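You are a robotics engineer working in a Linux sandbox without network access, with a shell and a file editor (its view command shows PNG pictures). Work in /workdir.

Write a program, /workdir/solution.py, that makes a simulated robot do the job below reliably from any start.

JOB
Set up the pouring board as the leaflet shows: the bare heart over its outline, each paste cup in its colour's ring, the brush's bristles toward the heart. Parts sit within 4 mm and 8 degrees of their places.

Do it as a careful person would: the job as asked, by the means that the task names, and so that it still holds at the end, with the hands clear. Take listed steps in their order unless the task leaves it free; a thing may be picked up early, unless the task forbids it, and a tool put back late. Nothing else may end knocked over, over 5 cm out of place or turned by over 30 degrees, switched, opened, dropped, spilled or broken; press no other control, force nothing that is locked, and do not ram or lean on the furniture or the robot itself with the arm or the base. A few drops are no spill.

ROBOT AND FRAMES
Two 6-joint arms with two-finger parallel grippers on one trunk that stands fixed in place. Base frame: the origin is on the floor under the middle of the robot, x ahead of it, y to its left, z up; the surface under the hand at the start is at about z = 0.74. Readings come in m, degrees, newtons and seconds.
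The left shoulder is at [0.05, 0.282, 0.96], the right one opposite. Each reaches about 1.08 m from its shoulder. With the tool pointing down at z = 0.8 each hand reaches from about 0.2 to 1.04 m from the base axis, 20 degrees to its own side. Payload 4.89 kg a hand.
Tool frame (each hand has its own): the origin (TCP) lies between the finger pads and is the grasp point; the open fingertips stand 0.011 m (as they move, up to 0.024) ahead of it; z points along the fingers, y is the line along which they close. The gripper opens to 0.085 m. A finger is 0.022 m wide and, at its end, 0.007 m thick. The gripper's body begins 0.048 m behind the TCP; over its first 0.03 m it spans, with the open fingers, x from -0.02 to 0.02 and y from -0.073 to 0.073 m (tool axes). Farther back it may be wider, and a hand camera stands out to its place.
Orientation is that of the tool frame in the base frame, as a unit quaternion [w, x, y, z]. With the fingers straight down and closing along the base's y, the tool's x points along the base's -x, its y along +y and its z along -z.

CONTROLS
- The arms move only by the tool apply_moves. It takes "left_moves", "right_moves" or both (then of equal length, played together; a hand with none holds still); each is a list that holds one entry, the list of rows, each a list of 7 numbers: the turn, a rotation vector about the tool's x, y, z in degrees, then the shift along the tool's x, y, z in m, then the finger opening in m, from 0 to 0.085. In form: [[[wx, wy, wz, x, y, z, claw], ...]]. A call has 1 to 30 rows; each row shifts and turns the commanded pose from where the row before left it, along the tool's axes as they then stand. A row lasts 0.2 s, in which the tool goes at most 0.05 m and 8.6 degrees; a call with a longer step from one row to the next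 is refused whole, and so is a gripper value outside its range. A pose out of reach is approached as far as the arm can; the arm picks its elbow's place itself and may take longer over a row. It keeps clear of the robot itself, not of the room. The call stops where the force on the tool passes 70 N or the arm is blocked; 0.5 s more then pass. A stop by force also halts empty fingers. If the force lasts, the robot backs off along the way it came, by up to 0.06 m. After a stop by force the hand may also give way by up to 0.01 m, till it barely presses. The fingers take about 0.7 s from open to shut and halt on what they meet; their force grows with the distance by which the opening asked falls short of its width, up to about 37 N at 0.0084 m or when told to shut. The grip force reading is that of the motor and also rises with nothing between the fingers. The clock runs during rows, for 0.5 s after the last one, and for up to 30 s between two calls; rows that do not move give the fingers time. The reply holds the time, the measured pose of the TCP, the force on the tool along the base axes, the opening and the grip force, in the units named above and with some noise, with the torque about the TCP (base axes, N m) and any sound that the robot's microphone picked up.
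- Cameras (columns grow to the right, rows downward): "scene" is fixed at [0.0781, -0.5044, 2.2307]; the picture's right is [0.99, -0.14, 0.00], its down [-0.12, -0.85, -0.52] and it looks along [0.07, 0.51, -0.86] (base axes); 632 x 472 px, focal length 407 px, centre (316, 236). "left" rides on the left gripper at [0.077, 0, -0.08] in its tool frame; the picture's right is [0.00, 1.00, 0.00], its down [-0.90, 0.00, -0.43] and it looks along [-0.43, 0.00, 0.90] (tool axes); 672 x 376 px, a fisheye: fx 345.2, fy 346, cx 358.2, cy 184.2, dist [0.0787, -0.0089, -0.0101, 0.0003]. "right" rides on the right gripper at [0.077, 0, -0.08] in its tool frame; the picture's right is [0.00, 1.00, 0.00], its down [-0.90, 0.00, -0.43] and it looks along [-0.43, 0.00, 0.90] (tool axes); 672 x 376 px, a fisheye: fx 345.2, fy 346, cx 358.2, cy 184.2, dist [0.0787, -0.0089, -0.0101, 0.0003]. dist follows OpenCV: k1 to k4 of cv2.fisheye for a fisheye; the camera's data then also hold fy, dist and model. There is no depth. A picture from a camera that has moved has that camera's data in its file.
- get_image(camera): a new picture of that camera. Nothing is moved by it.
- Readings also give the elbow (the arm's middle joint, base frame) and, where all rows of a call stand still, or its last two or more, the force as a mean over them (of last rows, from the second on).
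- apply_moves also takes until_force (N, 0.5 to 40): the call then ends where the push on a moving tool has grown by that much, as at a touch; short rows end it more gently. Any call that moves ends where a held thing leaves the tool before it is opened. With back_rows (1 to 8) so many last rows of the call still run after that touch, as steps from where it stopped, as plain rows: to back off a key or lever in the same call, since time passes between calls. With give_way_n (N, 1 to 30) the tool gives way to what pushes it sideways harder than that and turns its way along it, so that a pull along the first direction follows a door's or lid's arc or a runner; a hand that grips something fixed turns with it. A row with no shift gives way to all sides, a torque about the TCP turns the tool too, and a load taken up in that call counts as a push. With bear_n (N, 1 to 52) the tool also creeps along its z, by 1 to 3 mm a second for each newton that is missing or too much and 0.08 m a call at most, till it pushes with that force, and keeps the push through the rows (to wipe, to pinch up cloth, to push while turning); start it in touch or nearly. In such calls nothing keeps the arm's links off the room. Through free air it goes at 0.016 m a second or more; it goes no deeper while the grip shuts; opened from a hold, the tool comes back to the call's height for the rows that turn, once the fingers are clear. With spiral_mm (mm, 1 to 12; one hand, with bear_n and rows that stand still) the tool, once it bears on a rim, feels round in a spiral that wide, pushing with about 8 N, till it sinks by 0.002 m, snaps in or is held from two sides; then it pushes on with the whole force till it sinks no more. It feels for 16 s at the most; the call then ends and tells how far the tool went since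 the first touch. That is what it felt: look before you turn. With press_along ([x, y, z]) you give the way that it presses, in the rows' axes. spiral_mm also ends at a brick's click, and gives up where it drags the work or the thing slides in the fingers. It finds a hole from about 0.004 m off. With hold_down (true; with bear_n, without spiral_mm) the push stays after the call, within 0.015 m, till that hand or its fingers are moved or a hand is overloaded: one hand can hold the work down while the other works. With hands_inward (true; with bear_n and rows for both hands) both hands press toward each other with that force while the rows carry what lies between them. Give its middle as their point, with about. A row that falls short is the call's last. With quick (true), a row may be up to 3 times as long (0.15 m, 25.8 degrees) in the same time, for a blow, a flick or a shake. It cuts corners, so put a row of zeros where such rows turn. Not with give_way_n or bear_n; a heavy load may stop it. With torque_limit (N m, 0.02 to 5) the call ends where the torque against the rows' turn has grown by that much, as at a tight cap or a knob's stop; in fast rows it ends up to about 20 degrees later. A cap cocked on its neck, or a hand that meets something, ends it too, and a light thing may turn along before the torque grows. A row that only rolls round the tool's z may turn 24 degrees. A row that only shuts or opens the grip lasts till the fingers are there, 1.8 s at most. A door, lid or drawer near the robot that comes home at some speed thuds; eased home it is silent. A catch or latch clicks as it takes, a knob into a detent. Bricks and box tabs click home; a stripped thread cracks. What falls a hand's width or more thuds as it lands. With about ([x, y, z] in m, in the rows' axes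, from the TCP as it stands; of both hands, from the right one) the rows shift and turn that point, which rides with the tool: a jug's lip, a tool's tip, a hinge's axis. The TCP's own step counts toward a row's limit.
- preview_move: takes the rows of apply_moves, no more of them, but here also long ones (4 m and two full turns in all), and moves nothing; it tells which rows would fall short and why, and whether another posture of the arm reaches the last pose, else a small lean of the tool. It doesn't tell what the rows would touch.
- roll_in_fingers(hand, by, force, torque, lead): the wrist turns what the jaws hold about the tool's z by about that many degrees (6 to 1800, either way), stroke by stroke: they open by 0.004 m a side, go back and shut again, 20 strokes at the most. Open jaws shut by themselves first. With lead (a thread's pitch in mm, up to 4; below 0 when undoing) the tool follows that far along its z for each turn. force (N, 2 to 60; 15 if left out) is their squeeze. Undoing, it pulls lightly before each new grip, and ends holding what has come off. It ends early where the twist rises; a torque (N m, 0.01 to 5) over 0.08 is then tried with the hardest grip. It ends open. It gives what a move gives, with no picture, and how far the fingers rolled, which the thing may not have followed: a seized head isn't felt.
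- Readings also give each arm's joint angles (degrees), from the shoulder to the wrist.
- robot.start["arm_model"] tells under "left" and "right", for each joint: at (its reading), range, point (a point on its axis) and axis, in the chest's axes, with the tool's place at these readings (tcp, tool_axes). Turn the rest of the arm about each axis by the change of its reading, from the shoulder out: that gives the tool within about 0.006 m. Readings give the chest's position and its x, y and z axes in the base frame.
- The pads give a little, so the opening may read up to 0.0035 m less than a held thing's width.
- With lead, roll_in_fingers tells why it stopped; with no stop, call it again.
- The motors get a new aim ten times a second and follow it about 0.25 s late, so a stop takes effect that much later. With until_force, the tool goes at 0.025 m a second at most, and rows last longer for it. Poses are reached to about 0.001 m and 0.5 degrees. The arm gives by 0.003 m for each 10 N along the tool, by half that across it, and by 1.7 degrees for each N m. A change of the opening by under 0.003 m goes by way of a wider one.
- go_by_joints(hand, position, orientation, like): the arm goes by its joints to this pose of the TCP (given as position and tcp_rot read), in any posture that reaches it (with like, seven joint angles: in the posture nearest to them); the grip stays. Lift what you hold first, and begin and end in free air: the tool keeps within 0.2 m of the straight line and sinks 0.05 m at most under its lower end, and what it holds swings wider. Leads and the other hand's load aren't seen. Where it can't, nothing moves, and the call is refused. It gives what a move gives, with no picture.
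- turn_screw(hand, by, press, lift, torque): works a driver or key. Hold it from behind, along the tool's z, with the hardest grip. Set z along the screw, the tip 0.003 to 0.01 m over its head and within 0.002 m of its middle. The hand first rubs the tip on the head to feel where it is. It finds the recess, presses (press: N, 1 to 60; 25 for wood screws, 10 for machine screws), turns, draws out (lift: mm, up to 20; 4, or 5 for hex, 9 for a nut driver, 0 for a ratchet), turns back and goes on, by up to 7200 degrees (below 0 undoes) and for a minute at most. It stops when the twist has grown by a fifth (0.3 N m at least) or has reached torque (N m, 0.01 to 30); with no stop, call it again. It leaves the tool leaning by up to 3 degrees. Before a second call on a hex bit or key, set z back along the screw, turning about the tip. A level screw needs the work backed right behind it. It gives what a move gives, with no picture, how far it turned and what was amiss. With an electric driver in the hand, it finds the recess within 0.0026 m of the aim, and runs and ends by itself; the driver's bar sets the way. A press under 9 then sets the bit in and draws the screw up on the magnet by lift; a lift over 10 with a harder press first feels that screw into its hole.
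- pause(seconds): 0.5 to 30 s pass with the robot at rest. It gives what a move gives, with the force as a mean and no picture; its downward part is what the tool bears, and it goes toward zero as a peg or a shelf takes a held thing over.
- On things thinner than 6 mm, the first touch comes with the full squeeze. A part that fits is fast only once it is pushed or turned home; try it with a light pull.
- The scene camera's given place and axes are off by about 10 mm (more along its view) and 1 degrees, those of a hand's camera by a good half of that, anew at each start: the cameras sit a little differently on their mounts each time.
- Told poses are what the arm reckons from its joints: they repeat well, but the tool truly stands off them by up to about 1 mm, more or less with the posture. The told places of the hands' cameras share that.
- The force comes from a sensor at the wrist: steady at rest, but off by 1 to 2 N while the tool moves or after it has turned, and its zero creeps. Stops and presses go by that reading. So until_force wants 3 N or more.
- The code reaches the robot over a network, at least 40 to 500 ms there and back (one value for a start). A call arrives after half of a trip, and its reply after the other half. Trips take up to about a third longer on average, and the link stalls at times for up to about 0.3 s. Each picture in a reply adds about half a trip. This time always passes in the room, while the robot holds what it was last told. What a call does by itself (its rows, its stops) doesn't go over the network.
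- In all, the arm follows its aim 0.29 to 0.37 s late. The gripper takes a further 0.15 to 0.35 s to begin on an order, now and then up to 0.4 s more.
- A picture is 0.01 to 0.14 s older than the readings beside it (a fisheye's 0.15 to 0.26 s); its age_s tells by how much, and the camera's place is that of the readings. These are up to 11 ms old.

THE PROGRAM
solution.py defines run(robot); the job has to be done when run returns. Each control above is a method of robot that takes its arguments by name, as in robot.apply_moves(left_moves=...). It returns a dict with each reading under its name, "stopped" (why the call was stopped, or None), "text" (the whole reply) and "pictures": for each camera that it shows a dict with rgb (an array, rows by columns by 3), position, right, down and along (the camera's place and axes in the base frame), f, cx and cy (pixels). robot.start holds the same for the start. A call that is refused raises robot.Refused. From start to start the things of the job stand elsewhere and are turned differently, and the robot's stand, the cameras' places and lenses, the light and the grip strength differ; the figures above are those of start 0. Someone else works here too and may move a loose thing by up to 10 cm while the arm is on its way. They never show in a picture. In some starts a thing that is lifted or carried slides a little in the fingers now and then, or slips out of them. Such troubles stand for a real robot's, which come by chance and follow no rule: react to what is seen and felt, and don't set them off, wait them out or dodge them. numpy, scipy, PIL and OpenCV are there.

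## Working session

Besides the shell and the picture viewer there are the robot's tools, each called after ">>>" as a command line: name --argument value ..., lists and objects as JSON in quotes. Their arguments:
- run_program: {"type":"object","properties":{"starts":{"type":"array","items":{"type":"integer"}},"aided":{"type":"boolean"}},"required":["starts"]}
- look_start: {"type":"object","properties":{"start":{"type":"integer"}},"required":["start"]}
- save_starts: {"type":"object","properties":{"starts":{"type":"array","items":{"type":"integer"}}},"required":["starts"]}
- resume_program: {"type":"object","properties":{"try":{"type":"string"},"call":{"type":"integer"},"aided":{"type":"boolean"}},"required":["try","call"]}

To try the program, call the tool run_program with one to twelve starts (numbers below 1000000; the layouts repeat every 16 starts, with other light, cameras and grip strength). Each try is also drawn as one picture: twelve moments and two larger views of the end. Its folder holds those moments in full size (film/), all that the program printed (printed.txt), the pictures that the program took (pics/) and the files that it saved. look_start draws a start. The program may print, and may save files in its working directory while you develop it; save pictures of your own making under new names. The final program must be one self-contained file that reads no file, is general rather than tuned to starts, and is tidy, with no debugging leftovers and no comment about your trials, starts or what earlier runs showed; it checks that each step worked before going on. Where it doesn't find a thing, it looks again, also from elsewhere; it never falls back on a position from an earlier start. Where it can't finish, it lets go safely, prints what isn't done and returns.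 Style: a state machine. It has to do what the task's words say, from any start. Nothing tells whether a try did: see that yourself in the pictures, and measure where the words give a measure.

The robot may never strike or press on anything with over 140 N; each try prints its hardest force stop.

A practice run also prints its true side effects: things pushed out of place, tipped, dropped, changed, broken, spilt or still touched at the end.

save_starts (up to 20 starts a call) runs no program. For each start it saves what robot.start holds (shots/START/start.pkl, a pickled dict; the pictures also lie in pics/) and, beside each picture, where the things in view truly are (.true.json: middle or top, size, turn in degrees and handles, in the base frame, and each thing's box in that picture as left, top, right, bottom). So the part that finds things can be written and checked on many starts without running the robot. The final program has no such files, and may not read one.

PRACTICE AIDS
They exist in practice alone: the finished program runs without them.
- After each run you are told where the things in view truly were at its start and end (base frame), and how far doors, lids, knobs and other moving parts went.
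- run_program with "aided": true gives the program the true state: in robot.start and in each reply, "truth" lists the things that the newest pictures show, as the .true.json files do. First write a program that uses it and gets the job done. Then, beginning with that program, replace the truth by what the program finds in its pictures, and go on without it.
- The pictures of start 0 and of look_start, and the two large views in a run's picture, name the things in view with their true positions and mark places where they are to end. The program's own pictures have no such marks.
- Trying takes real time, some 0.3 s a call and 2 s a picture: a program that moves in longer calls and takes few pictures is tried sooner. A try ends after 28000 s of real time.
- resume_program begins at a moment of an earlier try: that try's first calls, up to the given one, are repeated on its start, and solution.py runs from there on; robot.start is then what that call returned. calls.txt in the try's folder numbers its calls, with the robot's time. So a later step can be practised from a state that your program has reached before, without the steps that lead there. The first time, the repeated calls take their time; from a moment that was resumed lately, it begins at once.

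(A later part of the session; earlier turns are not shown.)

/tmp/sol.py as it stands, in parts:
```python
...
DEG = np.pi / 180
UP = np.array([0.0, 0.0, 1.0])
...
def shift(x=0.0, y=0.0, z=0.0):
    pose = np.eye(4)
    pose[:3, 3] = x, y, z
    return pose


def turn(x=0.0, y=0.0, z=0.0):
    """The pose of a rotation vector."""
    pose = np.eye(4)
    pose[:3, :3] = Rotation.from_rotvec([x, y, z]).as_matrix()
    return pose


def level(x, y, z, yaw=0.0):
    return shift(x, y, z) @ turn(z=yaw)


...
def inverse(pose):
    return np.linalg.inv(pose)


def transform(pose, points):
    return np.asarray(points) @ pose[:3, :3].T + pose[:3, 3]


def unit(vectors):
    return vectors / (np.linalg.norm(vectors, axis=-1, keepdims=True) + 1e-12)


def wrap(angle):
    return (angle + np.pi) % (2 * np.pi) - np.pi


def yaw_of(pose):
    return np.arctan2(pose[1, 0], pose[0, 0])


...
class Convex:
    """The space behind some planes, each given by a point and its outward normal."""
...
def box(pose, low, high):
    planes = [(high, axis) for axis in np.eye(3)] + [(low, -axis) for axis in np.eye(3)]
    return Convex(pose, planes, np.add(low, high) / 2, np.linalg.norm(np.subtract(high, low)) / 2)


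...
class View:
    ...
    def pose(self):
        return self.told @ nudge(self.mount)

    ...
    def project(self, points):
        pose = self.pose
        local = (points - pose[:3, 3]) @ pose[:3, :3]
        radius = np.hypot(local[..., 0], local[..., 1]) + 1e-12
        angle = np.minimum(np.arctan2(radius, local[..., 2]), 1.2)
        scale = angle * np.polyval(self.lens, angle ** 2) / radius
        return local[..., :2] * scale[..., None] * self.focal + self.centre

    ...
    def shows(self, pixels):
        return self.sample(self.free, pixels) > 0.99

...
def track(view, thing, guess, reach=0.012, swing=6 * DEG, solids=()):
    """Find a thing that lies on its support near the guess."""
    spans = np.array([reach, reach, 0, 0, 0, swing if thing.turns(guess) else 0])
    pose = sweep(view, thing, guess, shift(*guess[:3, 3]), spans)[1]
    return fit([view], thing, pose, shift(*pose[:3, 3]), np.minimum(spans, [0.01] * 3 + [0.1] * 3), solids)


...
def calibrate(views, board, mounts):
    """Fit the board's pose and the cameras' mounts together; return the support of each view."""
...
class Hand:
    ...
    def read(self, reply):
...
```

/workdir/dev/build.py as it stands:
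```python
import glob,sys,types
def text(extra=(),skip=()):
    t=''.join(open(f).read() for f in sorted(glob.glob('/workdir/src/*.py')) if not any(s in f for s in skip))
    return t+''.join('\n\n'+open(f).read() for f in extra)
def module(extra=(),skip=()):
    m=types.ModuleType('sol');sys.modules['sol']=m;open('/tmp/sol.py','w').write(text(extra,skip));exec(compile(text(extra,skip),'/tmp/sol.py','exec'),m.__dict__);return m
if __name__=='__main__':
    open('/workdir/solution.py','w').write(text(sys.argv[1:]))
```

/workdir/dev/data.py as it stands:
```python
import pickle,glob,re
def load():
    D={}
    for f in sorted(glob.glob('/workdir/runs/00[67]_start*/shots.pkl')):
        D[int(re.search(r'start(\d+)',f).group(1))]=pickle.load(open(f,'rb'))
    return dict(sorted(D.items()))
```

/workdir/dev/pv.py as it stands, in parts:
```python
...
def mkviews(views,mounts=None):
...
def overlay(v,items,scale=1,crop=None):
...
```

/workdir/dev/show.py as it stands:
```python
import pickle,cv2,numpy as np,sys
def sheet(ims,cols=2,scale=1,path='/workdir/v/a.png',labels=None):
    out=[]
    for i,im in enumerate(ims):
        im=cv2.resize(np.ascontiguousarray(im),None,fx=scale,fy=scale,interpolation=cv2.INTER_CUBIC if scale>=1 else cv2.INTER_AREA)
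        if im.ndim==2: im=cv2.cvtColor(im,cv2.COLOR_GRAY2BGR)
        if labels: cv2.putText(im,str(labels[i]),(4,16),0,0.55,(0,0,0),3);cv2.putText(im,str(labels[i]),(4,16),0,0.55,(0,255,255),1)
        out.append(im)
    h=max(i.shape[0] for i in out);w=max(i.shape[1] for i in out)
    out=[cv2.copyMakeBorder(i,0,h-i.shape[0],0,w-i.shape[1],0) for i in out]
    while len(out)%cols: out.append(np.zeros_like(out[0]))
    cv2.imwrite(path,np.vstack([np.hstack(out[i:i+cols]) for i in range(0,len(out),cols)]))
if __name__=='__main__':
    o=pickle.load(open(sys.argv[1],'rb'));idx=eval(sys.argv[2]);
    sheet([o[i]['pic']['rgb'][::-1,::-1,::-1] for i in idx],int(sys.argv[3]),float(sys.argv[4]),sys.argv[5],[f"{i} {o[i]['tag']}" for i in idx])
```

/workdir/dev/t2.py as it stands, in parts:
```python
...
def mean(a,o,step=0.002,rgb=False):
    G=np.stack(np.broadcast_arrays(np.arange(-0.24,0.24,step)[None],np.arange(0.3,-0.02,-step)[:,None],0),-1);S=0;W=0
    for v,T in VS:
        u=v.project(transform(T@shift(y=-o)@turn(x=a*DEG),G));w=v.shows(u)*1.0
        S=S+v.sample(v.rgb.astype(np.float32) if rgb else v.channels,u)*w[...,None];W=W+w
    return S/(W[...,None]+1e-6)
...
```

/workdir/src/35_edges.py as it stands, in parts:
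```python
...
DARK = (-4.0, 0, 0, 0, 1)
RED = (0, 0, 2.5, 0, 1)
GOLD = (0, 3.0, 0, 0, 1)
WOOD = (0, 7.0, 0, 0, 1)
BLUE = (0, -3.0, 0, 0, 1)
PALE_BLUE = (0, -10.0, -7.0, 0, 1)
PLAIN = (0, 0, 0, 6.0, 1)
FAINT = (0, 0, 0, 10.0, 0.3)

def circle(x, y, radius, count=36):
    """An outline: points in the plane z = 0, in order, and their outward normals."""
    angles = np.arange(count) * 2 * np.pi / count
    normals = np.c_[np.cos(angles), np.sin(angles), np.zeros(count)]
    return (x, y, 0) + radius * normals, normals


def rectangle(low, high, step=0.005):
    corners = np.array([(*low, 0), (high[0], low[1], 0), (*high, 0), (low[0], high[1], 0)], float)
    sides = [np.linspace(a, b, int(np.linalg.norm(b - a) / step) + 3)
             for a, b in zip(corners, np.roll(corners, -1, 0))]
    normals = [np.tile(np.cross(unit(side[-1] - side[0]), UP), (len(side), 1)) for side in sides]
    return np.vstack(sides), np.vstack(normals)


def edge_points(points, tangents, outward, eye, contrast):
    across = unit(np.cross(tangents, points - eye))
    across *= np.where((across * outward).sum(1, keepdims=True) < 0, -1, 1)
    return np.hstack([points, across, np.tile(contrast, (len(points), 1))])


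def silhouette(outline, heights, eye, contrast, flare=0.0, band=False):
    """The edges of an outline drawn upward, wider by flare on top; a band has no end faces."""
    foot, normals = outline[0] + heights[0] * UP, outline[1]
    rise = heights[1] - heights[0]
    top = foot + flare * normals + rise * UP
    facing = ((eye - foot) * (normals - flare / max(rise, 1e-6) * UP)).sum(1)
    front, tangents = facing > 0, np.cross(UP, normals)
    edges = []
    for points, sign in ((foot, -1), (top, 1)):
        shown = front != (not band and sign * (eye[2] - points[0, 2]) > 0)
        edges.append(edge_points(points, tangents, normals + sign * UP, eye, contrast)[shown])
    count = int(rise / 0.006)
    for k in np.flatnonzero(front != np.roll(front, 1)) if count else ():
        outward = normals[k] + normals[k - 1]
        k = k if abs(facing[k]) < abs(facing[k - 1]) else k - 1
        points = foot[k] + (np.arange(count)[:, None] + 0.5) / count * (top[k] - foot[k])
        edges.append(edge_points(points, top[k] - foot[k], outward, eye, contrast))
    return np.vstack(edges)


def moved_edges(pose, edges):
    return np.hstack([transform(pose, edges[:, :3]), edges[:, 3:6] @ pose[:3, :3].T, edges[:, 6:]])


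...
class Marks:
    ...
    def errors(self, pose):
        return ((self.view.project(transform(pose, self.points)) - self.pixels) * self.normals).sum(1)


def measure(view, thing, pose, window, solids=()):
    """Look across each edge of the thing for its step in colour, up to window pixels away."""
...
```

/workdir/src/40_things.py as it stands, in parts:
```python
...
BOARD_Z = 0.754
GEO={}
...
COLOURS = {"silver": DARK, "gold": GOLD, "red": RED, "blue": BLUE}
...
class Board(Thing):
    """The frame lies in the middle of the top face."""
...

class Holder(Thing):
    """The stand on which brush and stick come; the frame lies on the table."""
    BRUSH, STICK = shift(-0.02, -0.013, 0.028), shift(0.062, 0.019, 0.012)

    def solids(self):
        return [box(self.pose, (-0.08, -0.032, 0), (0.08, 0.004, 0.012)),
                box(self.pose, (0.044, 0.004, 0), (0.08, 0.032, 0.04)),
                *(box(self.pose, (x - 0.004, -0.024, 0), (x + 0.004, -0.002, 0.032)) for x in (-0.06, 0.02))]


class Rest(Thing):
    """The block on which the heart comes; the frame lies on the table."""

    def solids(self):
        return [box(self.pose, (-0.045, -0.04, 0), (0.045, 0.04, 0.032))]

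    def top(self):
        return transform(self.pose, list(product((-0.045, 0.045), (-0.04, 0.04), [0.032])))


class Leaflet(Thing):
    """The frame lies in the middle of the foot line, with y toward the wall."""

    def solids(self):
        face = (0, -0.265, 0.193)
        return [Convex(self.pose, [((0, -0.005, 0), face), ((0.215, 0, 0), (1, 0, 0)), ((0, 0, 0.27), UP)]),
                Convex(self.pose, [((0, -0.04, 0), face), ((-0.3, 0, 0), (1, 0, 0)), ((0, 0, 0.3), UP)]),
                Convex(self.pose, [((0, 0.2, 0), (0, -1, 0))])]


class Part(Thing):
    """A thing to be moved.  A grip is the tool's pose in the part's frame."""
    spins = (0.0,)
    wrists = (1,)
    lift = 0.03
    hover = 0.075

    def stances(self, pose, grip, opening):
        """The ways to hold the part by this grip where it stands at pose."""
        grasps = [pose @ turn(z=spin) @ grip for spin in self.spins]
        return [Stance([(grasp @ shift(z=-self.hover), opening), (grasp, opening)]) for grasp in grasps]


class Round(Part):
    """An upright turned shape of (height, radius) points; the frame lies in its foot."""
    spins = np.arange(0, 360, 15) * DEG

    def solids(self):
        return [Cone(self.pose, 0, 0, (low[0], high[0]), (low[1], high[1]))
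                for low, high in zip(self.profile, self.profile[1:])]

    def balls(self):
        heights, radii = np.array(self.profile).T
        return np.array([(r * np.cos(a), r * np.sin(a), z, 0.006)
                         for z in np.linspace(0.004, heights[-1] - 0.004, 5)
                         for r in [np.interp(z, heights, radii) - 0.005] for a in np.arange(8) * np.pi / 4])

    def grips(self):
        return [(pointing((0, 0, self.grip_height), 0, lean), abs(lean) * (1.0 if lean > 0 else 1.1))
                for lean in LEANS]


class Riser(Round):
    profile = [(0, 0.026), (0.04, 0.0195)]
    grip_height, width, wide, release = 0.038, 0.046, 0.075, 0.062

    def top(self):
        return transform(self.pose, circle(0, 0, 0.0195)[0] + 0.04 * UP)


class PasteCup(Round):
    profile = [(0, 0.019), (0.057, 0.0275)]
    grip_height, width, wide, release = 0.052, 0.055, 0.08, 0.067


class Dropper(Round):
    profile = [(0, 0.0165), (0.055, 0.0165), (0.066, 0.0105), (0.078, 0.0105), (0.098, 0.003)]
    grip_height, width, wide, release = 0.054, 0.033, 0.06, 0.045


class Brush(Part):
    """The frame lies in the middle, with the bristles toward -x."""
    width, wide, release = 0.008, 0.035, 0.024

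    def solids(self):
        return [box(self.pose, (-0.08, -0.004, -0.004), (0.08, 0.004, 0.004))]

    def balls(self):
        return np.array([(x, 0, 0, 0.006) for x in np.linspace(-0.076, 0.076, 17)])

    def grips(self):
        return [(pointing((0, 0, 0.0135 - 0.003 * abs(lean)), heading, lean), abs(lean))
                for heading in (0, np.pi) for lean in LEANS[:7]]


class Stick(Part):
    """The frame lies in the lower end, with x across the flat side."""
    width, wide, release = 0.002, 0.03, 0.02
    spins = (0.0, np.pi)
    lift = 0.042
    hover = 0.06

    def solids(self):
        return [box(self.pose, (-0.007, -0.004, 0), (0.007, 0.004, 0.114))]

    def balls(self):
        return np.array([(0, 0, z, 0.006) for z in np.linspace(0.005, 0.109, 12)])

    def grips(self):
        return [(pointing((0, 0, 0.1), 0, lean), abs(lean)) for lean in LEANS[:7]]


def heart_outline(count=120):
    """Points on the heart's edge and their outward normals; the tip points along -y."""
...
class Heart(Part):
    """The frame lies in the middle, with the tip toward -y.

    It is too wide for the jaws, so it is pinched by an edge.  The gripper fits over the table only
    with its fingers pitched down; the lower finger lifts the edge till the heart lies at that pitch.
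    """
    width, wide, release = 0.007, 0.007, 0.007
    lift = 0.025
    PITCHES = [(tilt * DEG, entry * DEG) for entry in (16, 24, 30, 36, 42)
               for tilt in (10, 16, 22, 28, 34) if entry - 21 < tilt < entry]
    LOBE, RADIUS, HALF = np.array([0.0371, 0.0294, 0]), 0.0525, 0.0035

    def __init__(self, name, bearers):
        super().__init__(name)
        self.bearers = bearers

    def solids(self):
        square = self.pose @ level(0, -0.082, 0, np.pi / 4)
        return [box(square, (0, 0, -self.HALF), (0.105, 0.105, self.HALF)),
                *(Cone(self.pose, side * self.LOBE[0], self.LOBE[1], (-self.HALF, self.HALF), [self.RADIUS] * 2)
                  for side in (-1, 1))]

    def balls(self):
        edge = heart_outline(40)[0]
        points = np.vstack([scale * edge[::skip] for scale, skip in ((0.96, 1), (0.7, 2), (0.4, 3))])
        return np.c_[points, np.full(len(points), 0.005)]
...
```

View /workdir/v/a.png

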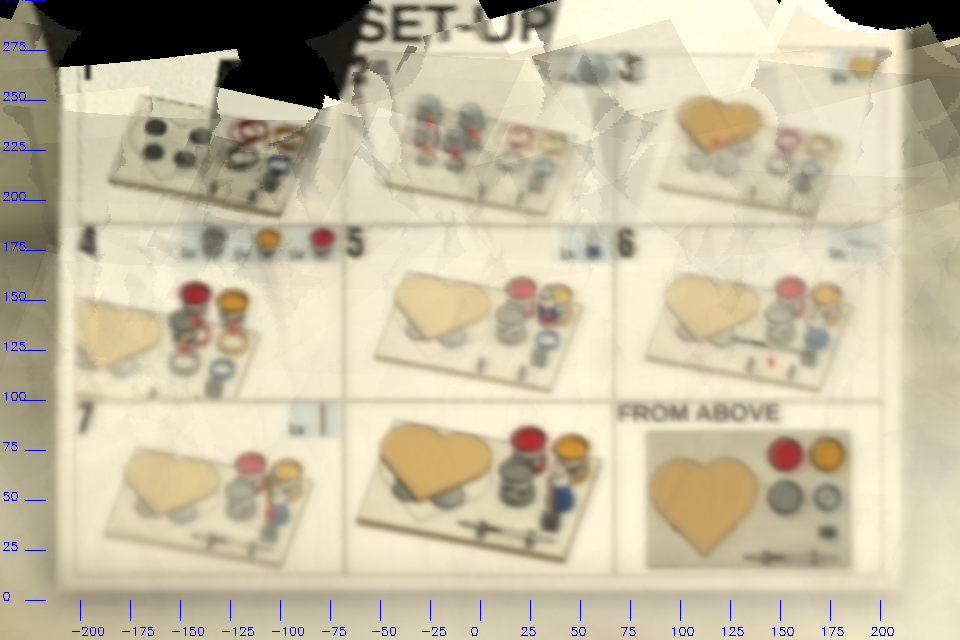

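```bash
cd /workdir && python - <<'E'
p='src/40_things.py';t=open(p).read()
old=t[t.index('class Holder'):t.index('class Part(')]
new='''class Holder(Thing):
    """The stand on which brush and stick come; the frame lies on the table."""
    size, grain = 0.08, 4
    mark = ((0, -0.01, 0.012), 0.026, DARK, 14)
    BRUSH, STICK = shift(-0.02, -0.013, 0.028), shift(0.062, 0.019, 0.012)

    def edges(self, eye):
        base = silhouette(rectangle((-0.08, -0.032), (0.08, 0.004)), (0, 0.012), eye, BROWN)
        wing = silhouette(rectangle((0.044, 0.004), (0.08, 0.032)), (0, 0.012), eye, BROWN)
        return np.vstack([base[(base[:, 0] < 0.044) | (base[:, 1] < 0)], wing[wing[:, 1] > 0.005]])

    def solids(self):
        return [box(self.pose, (-0.08, -0.032, 0), (0.08, 0.004, 0.012)),
                box(self.pose, (0.044, 0.004, 0), (0.08, 0.032, 0.012)),
                box(self.pose, (0.049, 0.009, 0), (0.075, 0.029, 0.04)),
                *(box(self.pose, (x - 0.004, -0.024, 0), (x + 0.004, -0.002, 0.032)) for x in (-0.06, 0.02))]


class Rest(Thing):
    """The block on which the heart comes; the frame lies on the table."""

    def solids(self):
        return [box(self.pose, (-0.045, -0.04, 0), (0.045, 0.04, 0.032))]

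    def top(self):
        return transform(self.pose, list(product((-0.045, 0.045), (-0.04, 0.04), [0.032])))


class Leaflet(Thing):
    """The frame lies in the middle of the foot line, with y toward the wall."""
    size, grain = 0.12, 3.5
    FACE = turn(x=60 * DEG)
    mark = (transform(FACE, (0.112, 0.05, 0)), 0.022, WOOD, 12)

    def turns(self, pose):
        return 25 * DEG

    def edges(self, eye):
        line, normals = heart_outline(30)
        printed = [((0.3 * line + (0.112, 0.047, 0), normals), WOOD),
                   (rectangle((0.083, 0.015), (0.186, 0.085), 0.015), (*DARK[:4], 0.5)),
                   (circle(0.153, 0.073, 0.0088, 10), RED), (circle(0.174, 0.073, 0.0088, 10), GOLD),
                   (circle(0.025, 0.08, 0.008, 10), RED), (circle(0.046, 0.076, 0.0075, 10), GOLD)]
        eye = transform(inverse(self.FACE), eye)
        return moved_edges(self.FACE, np.vstack([edge_points(line, np.cross(UP, normals), normals, eye, contrast)
                                                 for (line, normals), contrast in printed]))

    def solids(self):
        """The leaflet itself, its neighbour to the left and the wall behind them."""
        face = self.FACE[:3, 2]
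        return [Convex(self.pose, [((0, -0.005, 0), face), ((0.215, 0, 0), (1, 0, 0)), ((0, 0, 0.27), UP)]),
                Convex(self.pose, [((0, -0.04, 0), face), ((-0.3, 0, 0), (1, 0, 0)), ((0, 0, 0.3), UP)]),
                Convex(self.pose, [((0, 0.2, 0), (0, -1, 0))])]


'''
t=t.replace(old,new)
t=t.replace('''    spins = np.arange(0, 360, 15) * DEG

''','''    spins = np.arange(0, 360, 15) * DEG
    size, grain = 0.03, 2.5

    def turns(self, pose):
        return 0 if pose[2, 2] > 0.7 else np.pi

''')
t=t.replace('''0.046, 0.075, 0.062
''','''0.046, 0.075, 0.062
    mark = ((0, 0, 0.04), 0.0195, PALE_BLUE, 16)

    def edges(self, eye):
        return np.vstack([silhouette(circle(0, 0, GEO.get('rr',0.0195)), (0.0395, 0.04), eye, PALE_BLUE),
                          silhouette(circle(0, 0, GEO.get('rf',0.026)), (0, 0.04), eye, FAINT, -0.0065)])
''')
t=t.replace('''0.052, 0.055, 0.08, 0.067
''','''0.052, 0.055, 0.08, 0.067

    def __init__(self, colour):
        super().__init__(f"{colour} paste cup")
        self.mark = ((0, 0, 0.055), 0.026, COLOURS[colour], 8)

    def edges(self, eye):
        rim = silhouette(circle(0, 0, GEO.get('cr',0.0273), 48), (GEO.get('cz',0.054), 0.057), eye, self.mark[2], band=eye[2] < 0.057)
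        wall = silhouette(circle(0, 0, GEO.get('cf',0.019)), (0, 0.054), eye, FAINT, 0.0075)
        return np.vstack([rim, wall[wall[:, 2] < 0.05]])
''')
t=t.replace('''0.054, 0.033, 0.06, 0.045
''','''0.054, 0.033, 0.06, 0.045
    mark = ((0, 0, 0.028), 0.016, BLUE, 8)

    def edges(self, eye):
        return silhouette(circle(0, 0, GEO.get('dr',0.0165), 48), (GEO.get('d0',0.01), GEO.get('d1',0.047)), eye, BLUE, band=True)
''')
t=t.replace('''0.008, 0.035, 0.024
''','''0.008, 0.035, 0.024
    size, grain = 0.08, 2
    mark = ((-0.025, 0, 0), 0.008, DARK, 20)

    def edges(self, eye):
        axis = turn(y=np.pi / 2)
        eye = transform(inverse(axis), eye)
        pieces = [((-0.076, -0.066), 0.003, 0.001, PLAIN), ((-0.037, -0.01), 0.004, 0, DARK), ((-0.01, 0.08), 0.004, -0.001, PLAIN)]
        return moved_edges(axis, np.vstack([silhouette(circle(0, 0, radius, 12), span, eye, contrast, flare, True)
                                            for span, radius, flare, contrast in pieces]))
''')
t=t.replace('''    hover = 0.06

''','''    hover = 0.06
    size, grain = 0.057, 1.5
    mark = ((0, 0, 0.057), 0.008, WOOD, 20)

    def edges(self, eye):
        return silhouette(rectangle((-0.005, -0.001), (0.005, 0.001), 0.003), (0, 0.114), eye, TAN)

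''')
t=t.replace('''0.0525, 0.0035

''','''0.0525, 0.0035
    size, grain = 0.085, 5
    mark = ((0, 0.005, 0), 0.06, WOOD, 5)

    def edges(self, eye):
        return silhouette(heart_outline(), (-self.HALF, self.HALF), eye, WOOD)

''')
open(p,'w').write(t)
p='src/35_edges.py';t=open(p).read()
t=t.replace('BLUE = (0, -3.0, 0, 0, 1)\n','BLUE = (0, -3.0, 0, 0, 1)\nBROWN = (-2.0, 2.0, 2.0, 0, 1)\nTAN = (0, 7.0, 0, 2.0, 1)\n',1)
open(p,'w').write(t)
E
cd dev && cat >> pv.py <<'E'
def truepose(t):
    n=t['name'];c=np.array(t['centre']);y=t['yaw']*DEG
    if 'leaflet' in n: return Leaflet('l'),level(*c[:2],0.74,y)@shift(y=-0.098)
    if n=='pouring board': return Board('b'),level(*c[:2],BOARD_Z,y)
    z=t['foot_top_z'][0]
    for k,f,zz in (('riser',lambda:Riser('riser'),z),('paste',lambda:PasteCup(n.split()[0]),z),('dropper',lambda:Dropper('dropper'),z),('plywood',lambda:Heart('heart',[]),c[2]+0.0005),('dabbing',lambda:Brush('brush'),c[2]),('stir stick',lambda:Stick('stick'),z),('brush holder',lambda:Holder('holder'),z)):
        if k in n: return f(),level(*c[:2],zz,y)
    return None,None
E
cat > t3.py <<'E'
from pv import *
D=load();CAL=pickle.load(open('cal.pkl','rb'));ims=[]
for s in (1,4,9):
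    d=D[s];hands,V=mkviews(d['views'],CAL[s][0])
    for k in ('dabbing','dropper','silver','riser'):
        v=[v for v in V if k in v.tag][0]
        ts=[truepose(t) for t in d['things'] if k in t['name'] or k=='dabbing' and ('holder' in t['name'] or 'stir' in t['name'])]
        ts=sorted(ts,key=lambda x:-np.linalg.norm(v.project(x[1][:3,3])-v.centre))
        if k=='dabbing': ts=sorted(ts,key=lambda x:x[0].name=='holder')
        ims.append(overlay(v,ts,1.7 if k=='dabbing' else 3,460))
sheet(ims,4)
E
python t3.py
```

```text
(no output)
```

View /workdir/v/a.png

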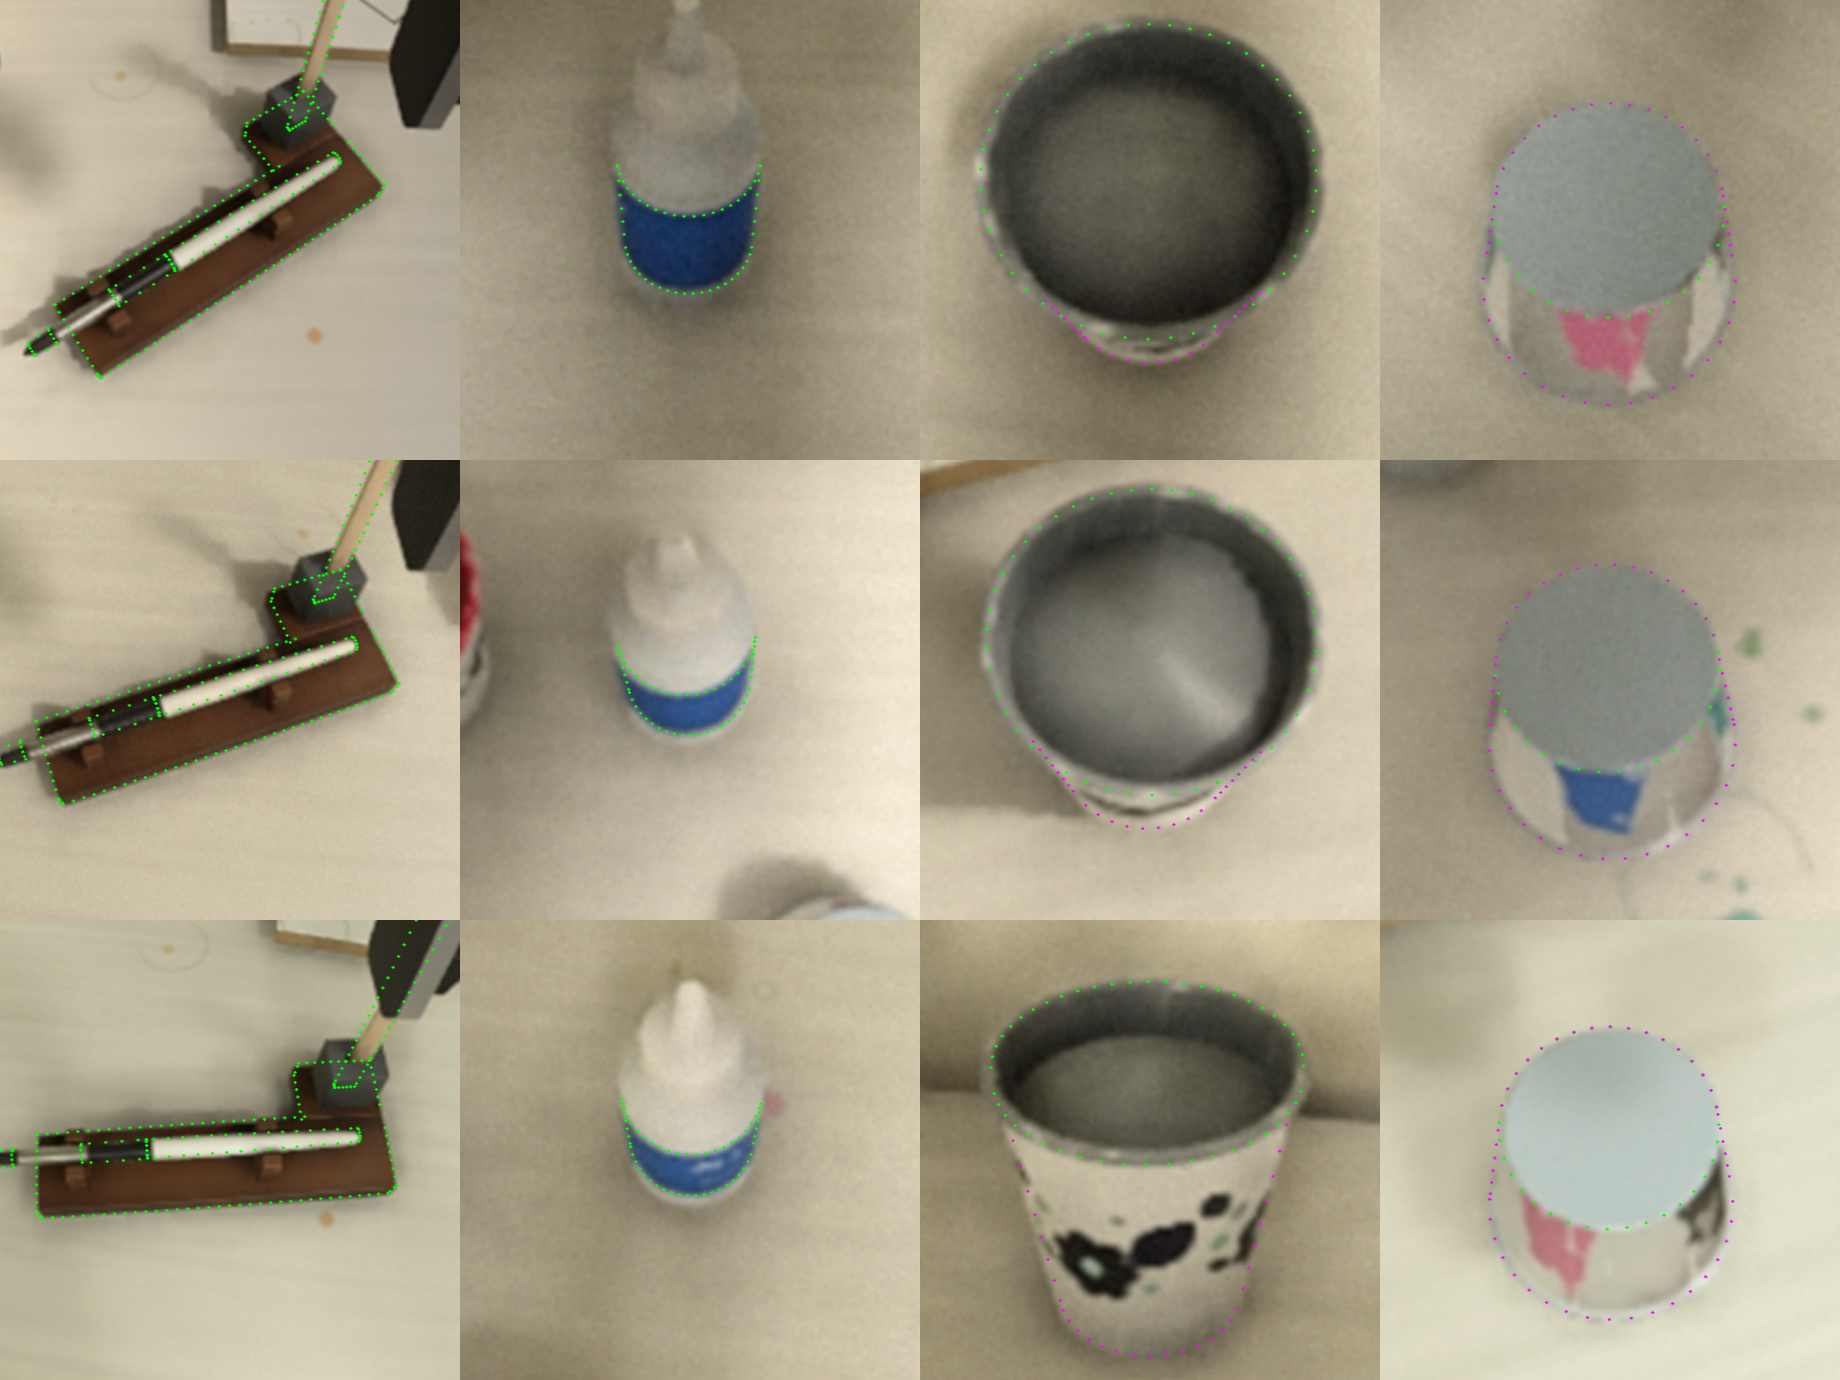

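```bash
cd /workdir/dev && cat > sets.py <<'E'
from pv import *
import glob,os
def sets():
    D=load();CAL=pickle.load(open('cal.pkl','rb'));out=[]
    for s,d in D.items(): out.append((s,mkviews(d['views'],CAL[s][0])[1]))
    for f in sorted(glob.glob('/workdir/runs/00[89]_start*/shots.pkl')):
        o=pickle.load(open(f,'rb'))
        if len(o)<30: continue
        if f not in CAL:
            hands,V=mkviews(o);t=[t for v in V for t in v.truth if t['name']=='pouring board'][0];b,b.pose=truepose(t)
            W=[v for v in V if v.tag in('survey','over riser','placed riser','hover riser') and track(v,b,b.pose,0.02,4*DEG).seen>0.35]
            for k in range(2): calibrate(W,b,[h.mount for h in hands.values()])
            CAL[f]=({n:h.mount for n,h in hands.items()},b.pose);pickle.dump(CAL,open('cal.pkl','wb'))
        out.append((f.split('/')[-2],mkviews(o,CAL[f][0])[1]))
    for s,V in out:
        for v in V:
            v.start=s;v.things=[]
            for t in v.truth:
                if 'size' not in t: continue
                th,P=truepose(t)
                if th: th.pose=P;th.t=t;v.things.append(th)
    return out
E
cat > t4.py <<'E'
from sets import *
from collections import defaultdict
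R=defaultdict(list);rng=np.random.default_rng(0);BAD=[]
exec(sys.argv[2] if len(sys.argv)>2 else '')
for s,V in sets():
    for v in V:
        for th in v.things:
            if not any(k in th.name for k in sys.argv[1].split(',')) or len(th.name)<2 and th.name not in sys.argv[1].split(','): continue
            if th.t['tilt']>2 and th.name not in('brush',): continue
            P=th.pose;dist=np.linalg.norm(P[:3,3]-v.eye)
            if not v.shows(v.project(P[None,None,:3,3]+0.02*UP))[0,0]: continue
            sol=[x for o in v.things if o is not th and o.name not in('l','b') for x in o.solids()]
            if th.name=='brush': sol=[]
            g=P@level(*rng.uniform(-.006,.006,2),0,rng.uniform(-2,2)*DEG*(th.turns(P)>0))
            x=track(v,th,g,solids=sol)
            if x.seen<0.5: continue
            d=(x.pose-P)[:2,3]*1000;a=unit((P[:3,3]-v.eye)[:2])
            held=v.tag.split()[0] in('held','over') and dist<0.17
            R[th.name,'held' if held else 'near' if dist<0.28 else 'far'].append((d@a,np.cross(np.r_[a,0],np.r_[d,0])[2],wrap(yaw_of(x.pose)-yaw_of(P))/DEG,x.support))
            if (np.linalg.norm(d)>2.5+(dist>0.28)*2.5 or x.support<0.45) and dist<0.4: BAD.append((overlay(v,[(th,x.pose)],max(1,min(3,dist*0.33/th.size)),300),f'{s} {v.tag[:9]} {np.linalg.norm(d):.1f} {x.support:.2f}'))
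for k,r in sorted(R.items()):
    r=np.array(r);print(k,len(r),'mean',r[:,:3].mean(0).round(1),'sd',r[:,:3].std(0).round(1),'p95',np.percentile(np.hypot(r[:,0],r[:,1]),95).round(1),'sup',np.percentile(r[:,3],[2,10,50]).round(2))
print(len(BAD))
if BAD: BAD=BAD[::1+len(BAD)//19];sheet([b for b,_ in BAD],6,labels=[l for _,l in BAD])
E
python t4.py riser,paste,dropper,heart,holder,brush,l 2>&1 | tail -30
```

```text
Traceback (most recent call last):
  File "/workdir/dev/t4.py", line 15, in <module>
    x=track(v,th,g,solids=sol)
  File "/tmp/sol.py", line 494, in track
    return fit([view], thing, pose, shift(*pose[:3, 3]), np.minimum(spans, [0.01] * 3 + [0.1] * 3), solids)
  File "/tmp/sol.py", line 480, in fit
    marks = [measure(view, thing, pose, window, solids) for view in views]
             ~~~~~~~^^^^^^^^^^^^^^^^^^^^^^^^^^^^^^^^^^^
  File "/tmp/sol.py", line 432, in measure
    visible = view.shows(line).all(1) & view.unhidden(edges[:, :3], solids)
              ~~~~~~~~~~^^^^^^
  File "/tmp/sol.py", line 303, in shows
    return self.sample(self.free, pixels) > 0.99
           ~~~~~~~~~~~^^^^^^^^^^^^^^^^^^^
  File "/tmp/sol.py", line 300, in sample
    return cv2.remap(image, pixels.astype(np.float32), None, cv2.INTER_LINEAR)
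           ~~~~~~~~~^^^^^^^^^^^^^^^^^^^^^^^^^^^^^^^^^^^^^^^^^^^^^^^^^^^^^^^^^^
cv2.error: OpenCV(4.12.0) /io/opencv/modules/imgproc/src/imgwarp.cpp:1703: error: (-215:Assertion failed) !_map1.empty() in function 'remap'
```

View /workdir/v/a.png

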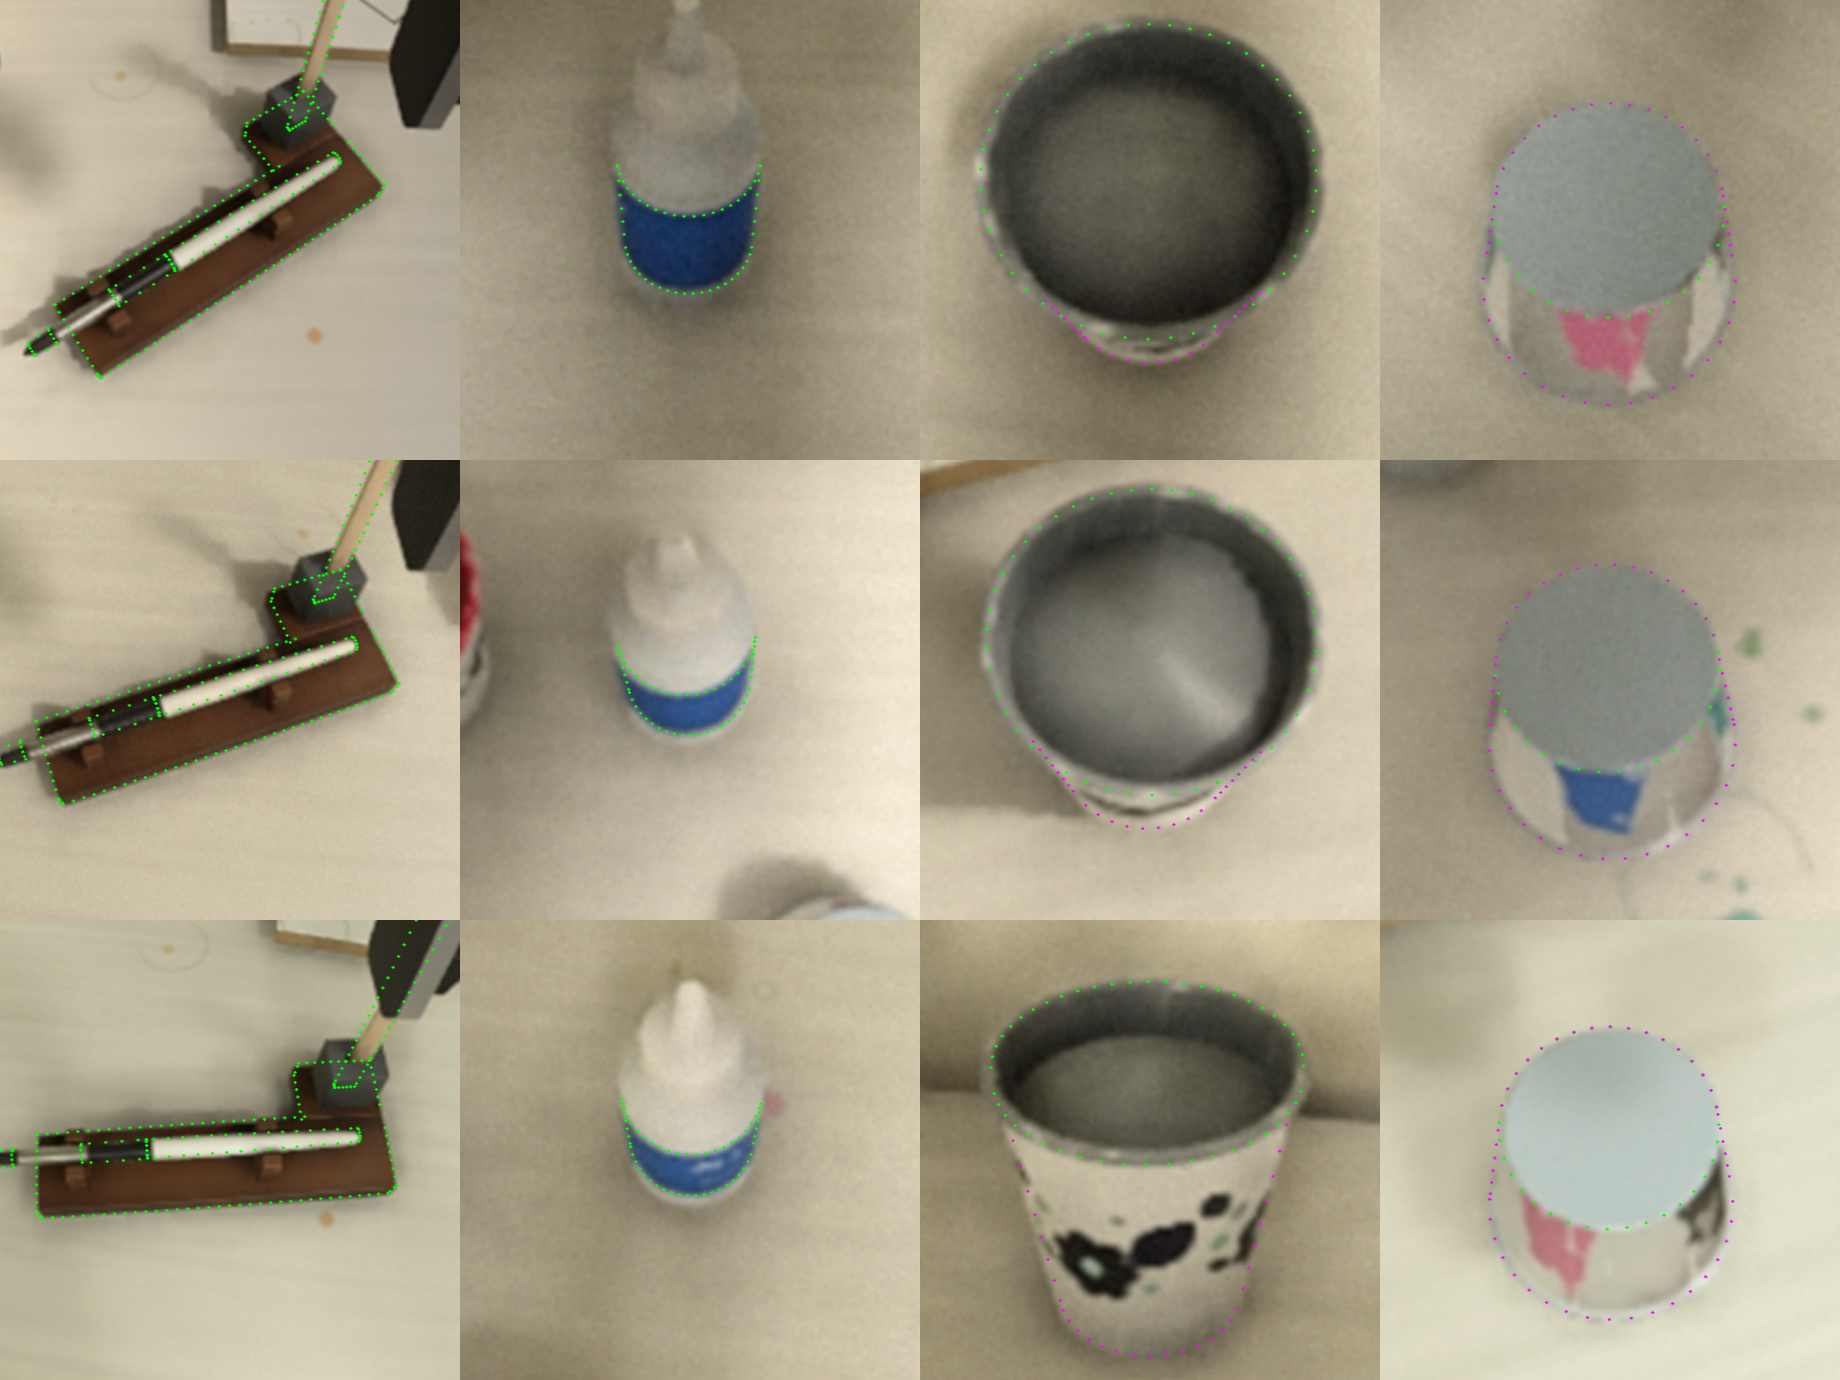

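```bash
cd /workdir && python - <<'E'
p='src/40_things.py';t=open(p).read()
t=t.replace('''        return silhouette(circle(0, 0, GEO.get('dr',0.0165), 48), (GEO.get('d0',0.01), GEO.get('d1',0.047)), eye, BLUE, band=True)
''','''        label = silhouette(circle(0, 0, GEO.get('dr',0.0165), 48), (GEO.get('d0',0.01), GEO.get('d1',0.047)), eye, BLUE, band=True)
        return np.vstack([label, silhouette(circle(0, 0, 0.0162, 16), (0, 0.055), eye, FAINT)])
''')
open(p,'w').write(t)
E
cd dev; time python t4.py riser,paste,dropper,heart,holder,brush,l 2>&1 | tail -30
```

```text
real	0m49.702s
user	0m32.922s
sys	0m9.947s
```

```bash
cd /workdir/dev; free -m; python t4.py dropper; echo rc $?
```

```text
               total        used        free      shared  buff/cache   available
Mem:            3984         232        3855          13          42        3752
Swap:              0           0           0
('dropper', 'far') 135 mean [1.7 0.2 0. ] sd [8.8 2.3 0. ] p95 17.1 sup [0.26 0.33 0.61]
('dropper', 'held') 13 mean [-1.6 -0.4  0. ] sd [6.2 1.  0. ] p95 15.1 sup [0.21 0.22 0.55]
('dropper', 'near') 90 mean [-3.3 -0.2  0. ] sd [5.5 1.3 0. ] p95 11.9 sup [0.28 0.32 0.45]
122
rc 0
```

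```bash
cd /workdir/dev; python - <<'E'
t=open('sets.py').read()
t=t.replace("out=[]\n","\n").replace("out.append((s,mkviews(d['views'],CAL[s][0])[1]))","yield done(s,mkviews(d['views'],CAL[s][0])[1])").replace("out.append((f.split('/')[-2],mkviews(o,CAL[f][0])[1]))","yield done(f.split('/')[-2][9:],mkviews(o,CAL[f][0])[1])").replace("    for s,V in out:\n","def done(s,V):\n    if 1:\n").replace("return out","return s,V")
open('sets.py','w').write(t)
E
python t4.py dropper
```

```text
('dropper', 'far') 135 mean [1.7 0.2 0. ] sd [8.8 2.3 0. ] p95 17.1 sup [0.26 0.33 0.61]
('dropper', 'held') 13 mean [-1.6 -0.4  0. ] sd [6.2 1.  0. ] p95 15.1 sup [0.21 0.22 0.55]
('dropper', 'near') 90 mean [-3.3 -0.2  0. ] sd [5.5 1.3 0. ] p95 11.9 sup [0.28 0.32 0.45]
122
```

View /workdir/v/a.png

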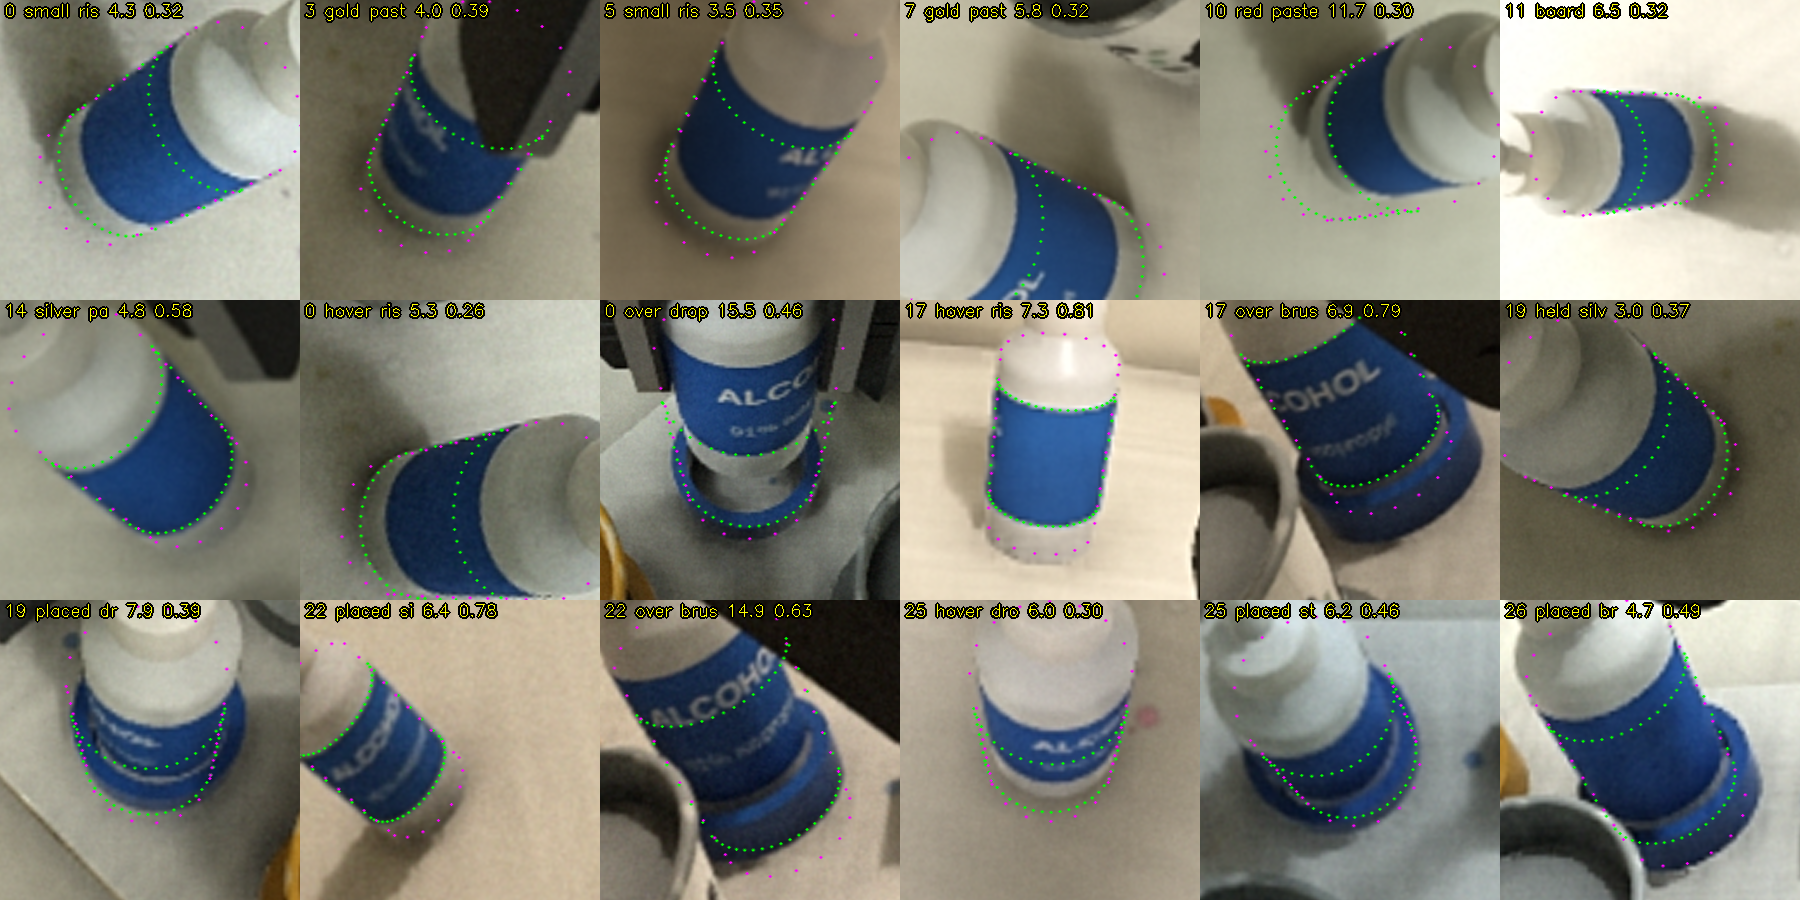

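```bash
cd /workdir && python - <<'E'
p='src/35_edges.py';t=open(p).read()
t=t.replace("edge_points(points, tangents, normals + sign * UP, eye, contrast)[shown]","edge_points(points, tangents, (not band) * normals + sign * UP, eye, contrast)[shown]")
open(p,'w').write(t)
E
cd dev; cat > g2.py <<'E'
from sets import *
# crop-free cache of the views in which a kind of thing is near
name=sys.argv[1];P0=eval(sys.argv[2]);GEO.update(P0);L=[]
for s,V in sets():
    for v in V:
        for th in v.things:
            if name in th.name and th.t['tilt']<1 and np.linalg.norm(th.pose[:3,3]-v.eye)<0.3 and abs(th.pose[2,3]-(0.7755 if name=='heart' else 0.74))<0.001 and measure(v,th,th.pose,3).expected>0.6*measure(v,th,th.pose,3).whole: L.append((v,th));v.rgb=None
L=L[::1+len(L)//90];print(len(L))
def cost():
    c=n=0
    for v,th in L:
        m=measure(v,th,th.pose,4);e=m.errors(th.pose);c+=m.weights@np.log1p((e/1.0)**2);n+=m.weights.sum()
    return c/n
for it in range(4):
    for k in P0:
        h=0.0005;c0=cost();GEO[k]+=h;c1=cost();GEO[k]-=2*h;c2=cost();GEO[k]+=h
        den=c1+c2-2*c0;GEO[k]+=float(np.clip(h*(c2-c1)/(2*den),-2*h,2*h)) if den>0 else h*float(np.sign(c2-c1))
print(name,cost(),{k:round(v*1000,2) for k,v in GEO.items()})
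E
(python g2.py dropper "dict(dr=.0165,d0=.01,d1=.047)"; python g2.py riser "dict(rr=.0195,rf=.026)"; python g2.py silver "dict(cr=.0273,cz=.054,cf=.019)")& (python g2.py gold "dict(cr=.0273,cz=.054,cf=.019)"; python g2.py red "dict(cr=.0273,cz=.054,cf=.019)"); wait
```

```text
50
gold 0.8944324885300032 {'cr': 28.22, 'cz': 55.29, 'cf': 18.66}
72
dropper 0.9571182880231435 {'dr': 15.53, 'd0': 12.5, 'd1': 47.84}
55
red 0.9060990001575577 {'cr': 27.85, 'cz': 55.13, 'cf': 18.99}
85
riser 0.8612229640416155 {'rr': 19.32, 'rf': 25.68}
51
silver 1.1052677036389658 {'cr': 26.51, 'cz': 53.63, 'cf': 18.56}
```

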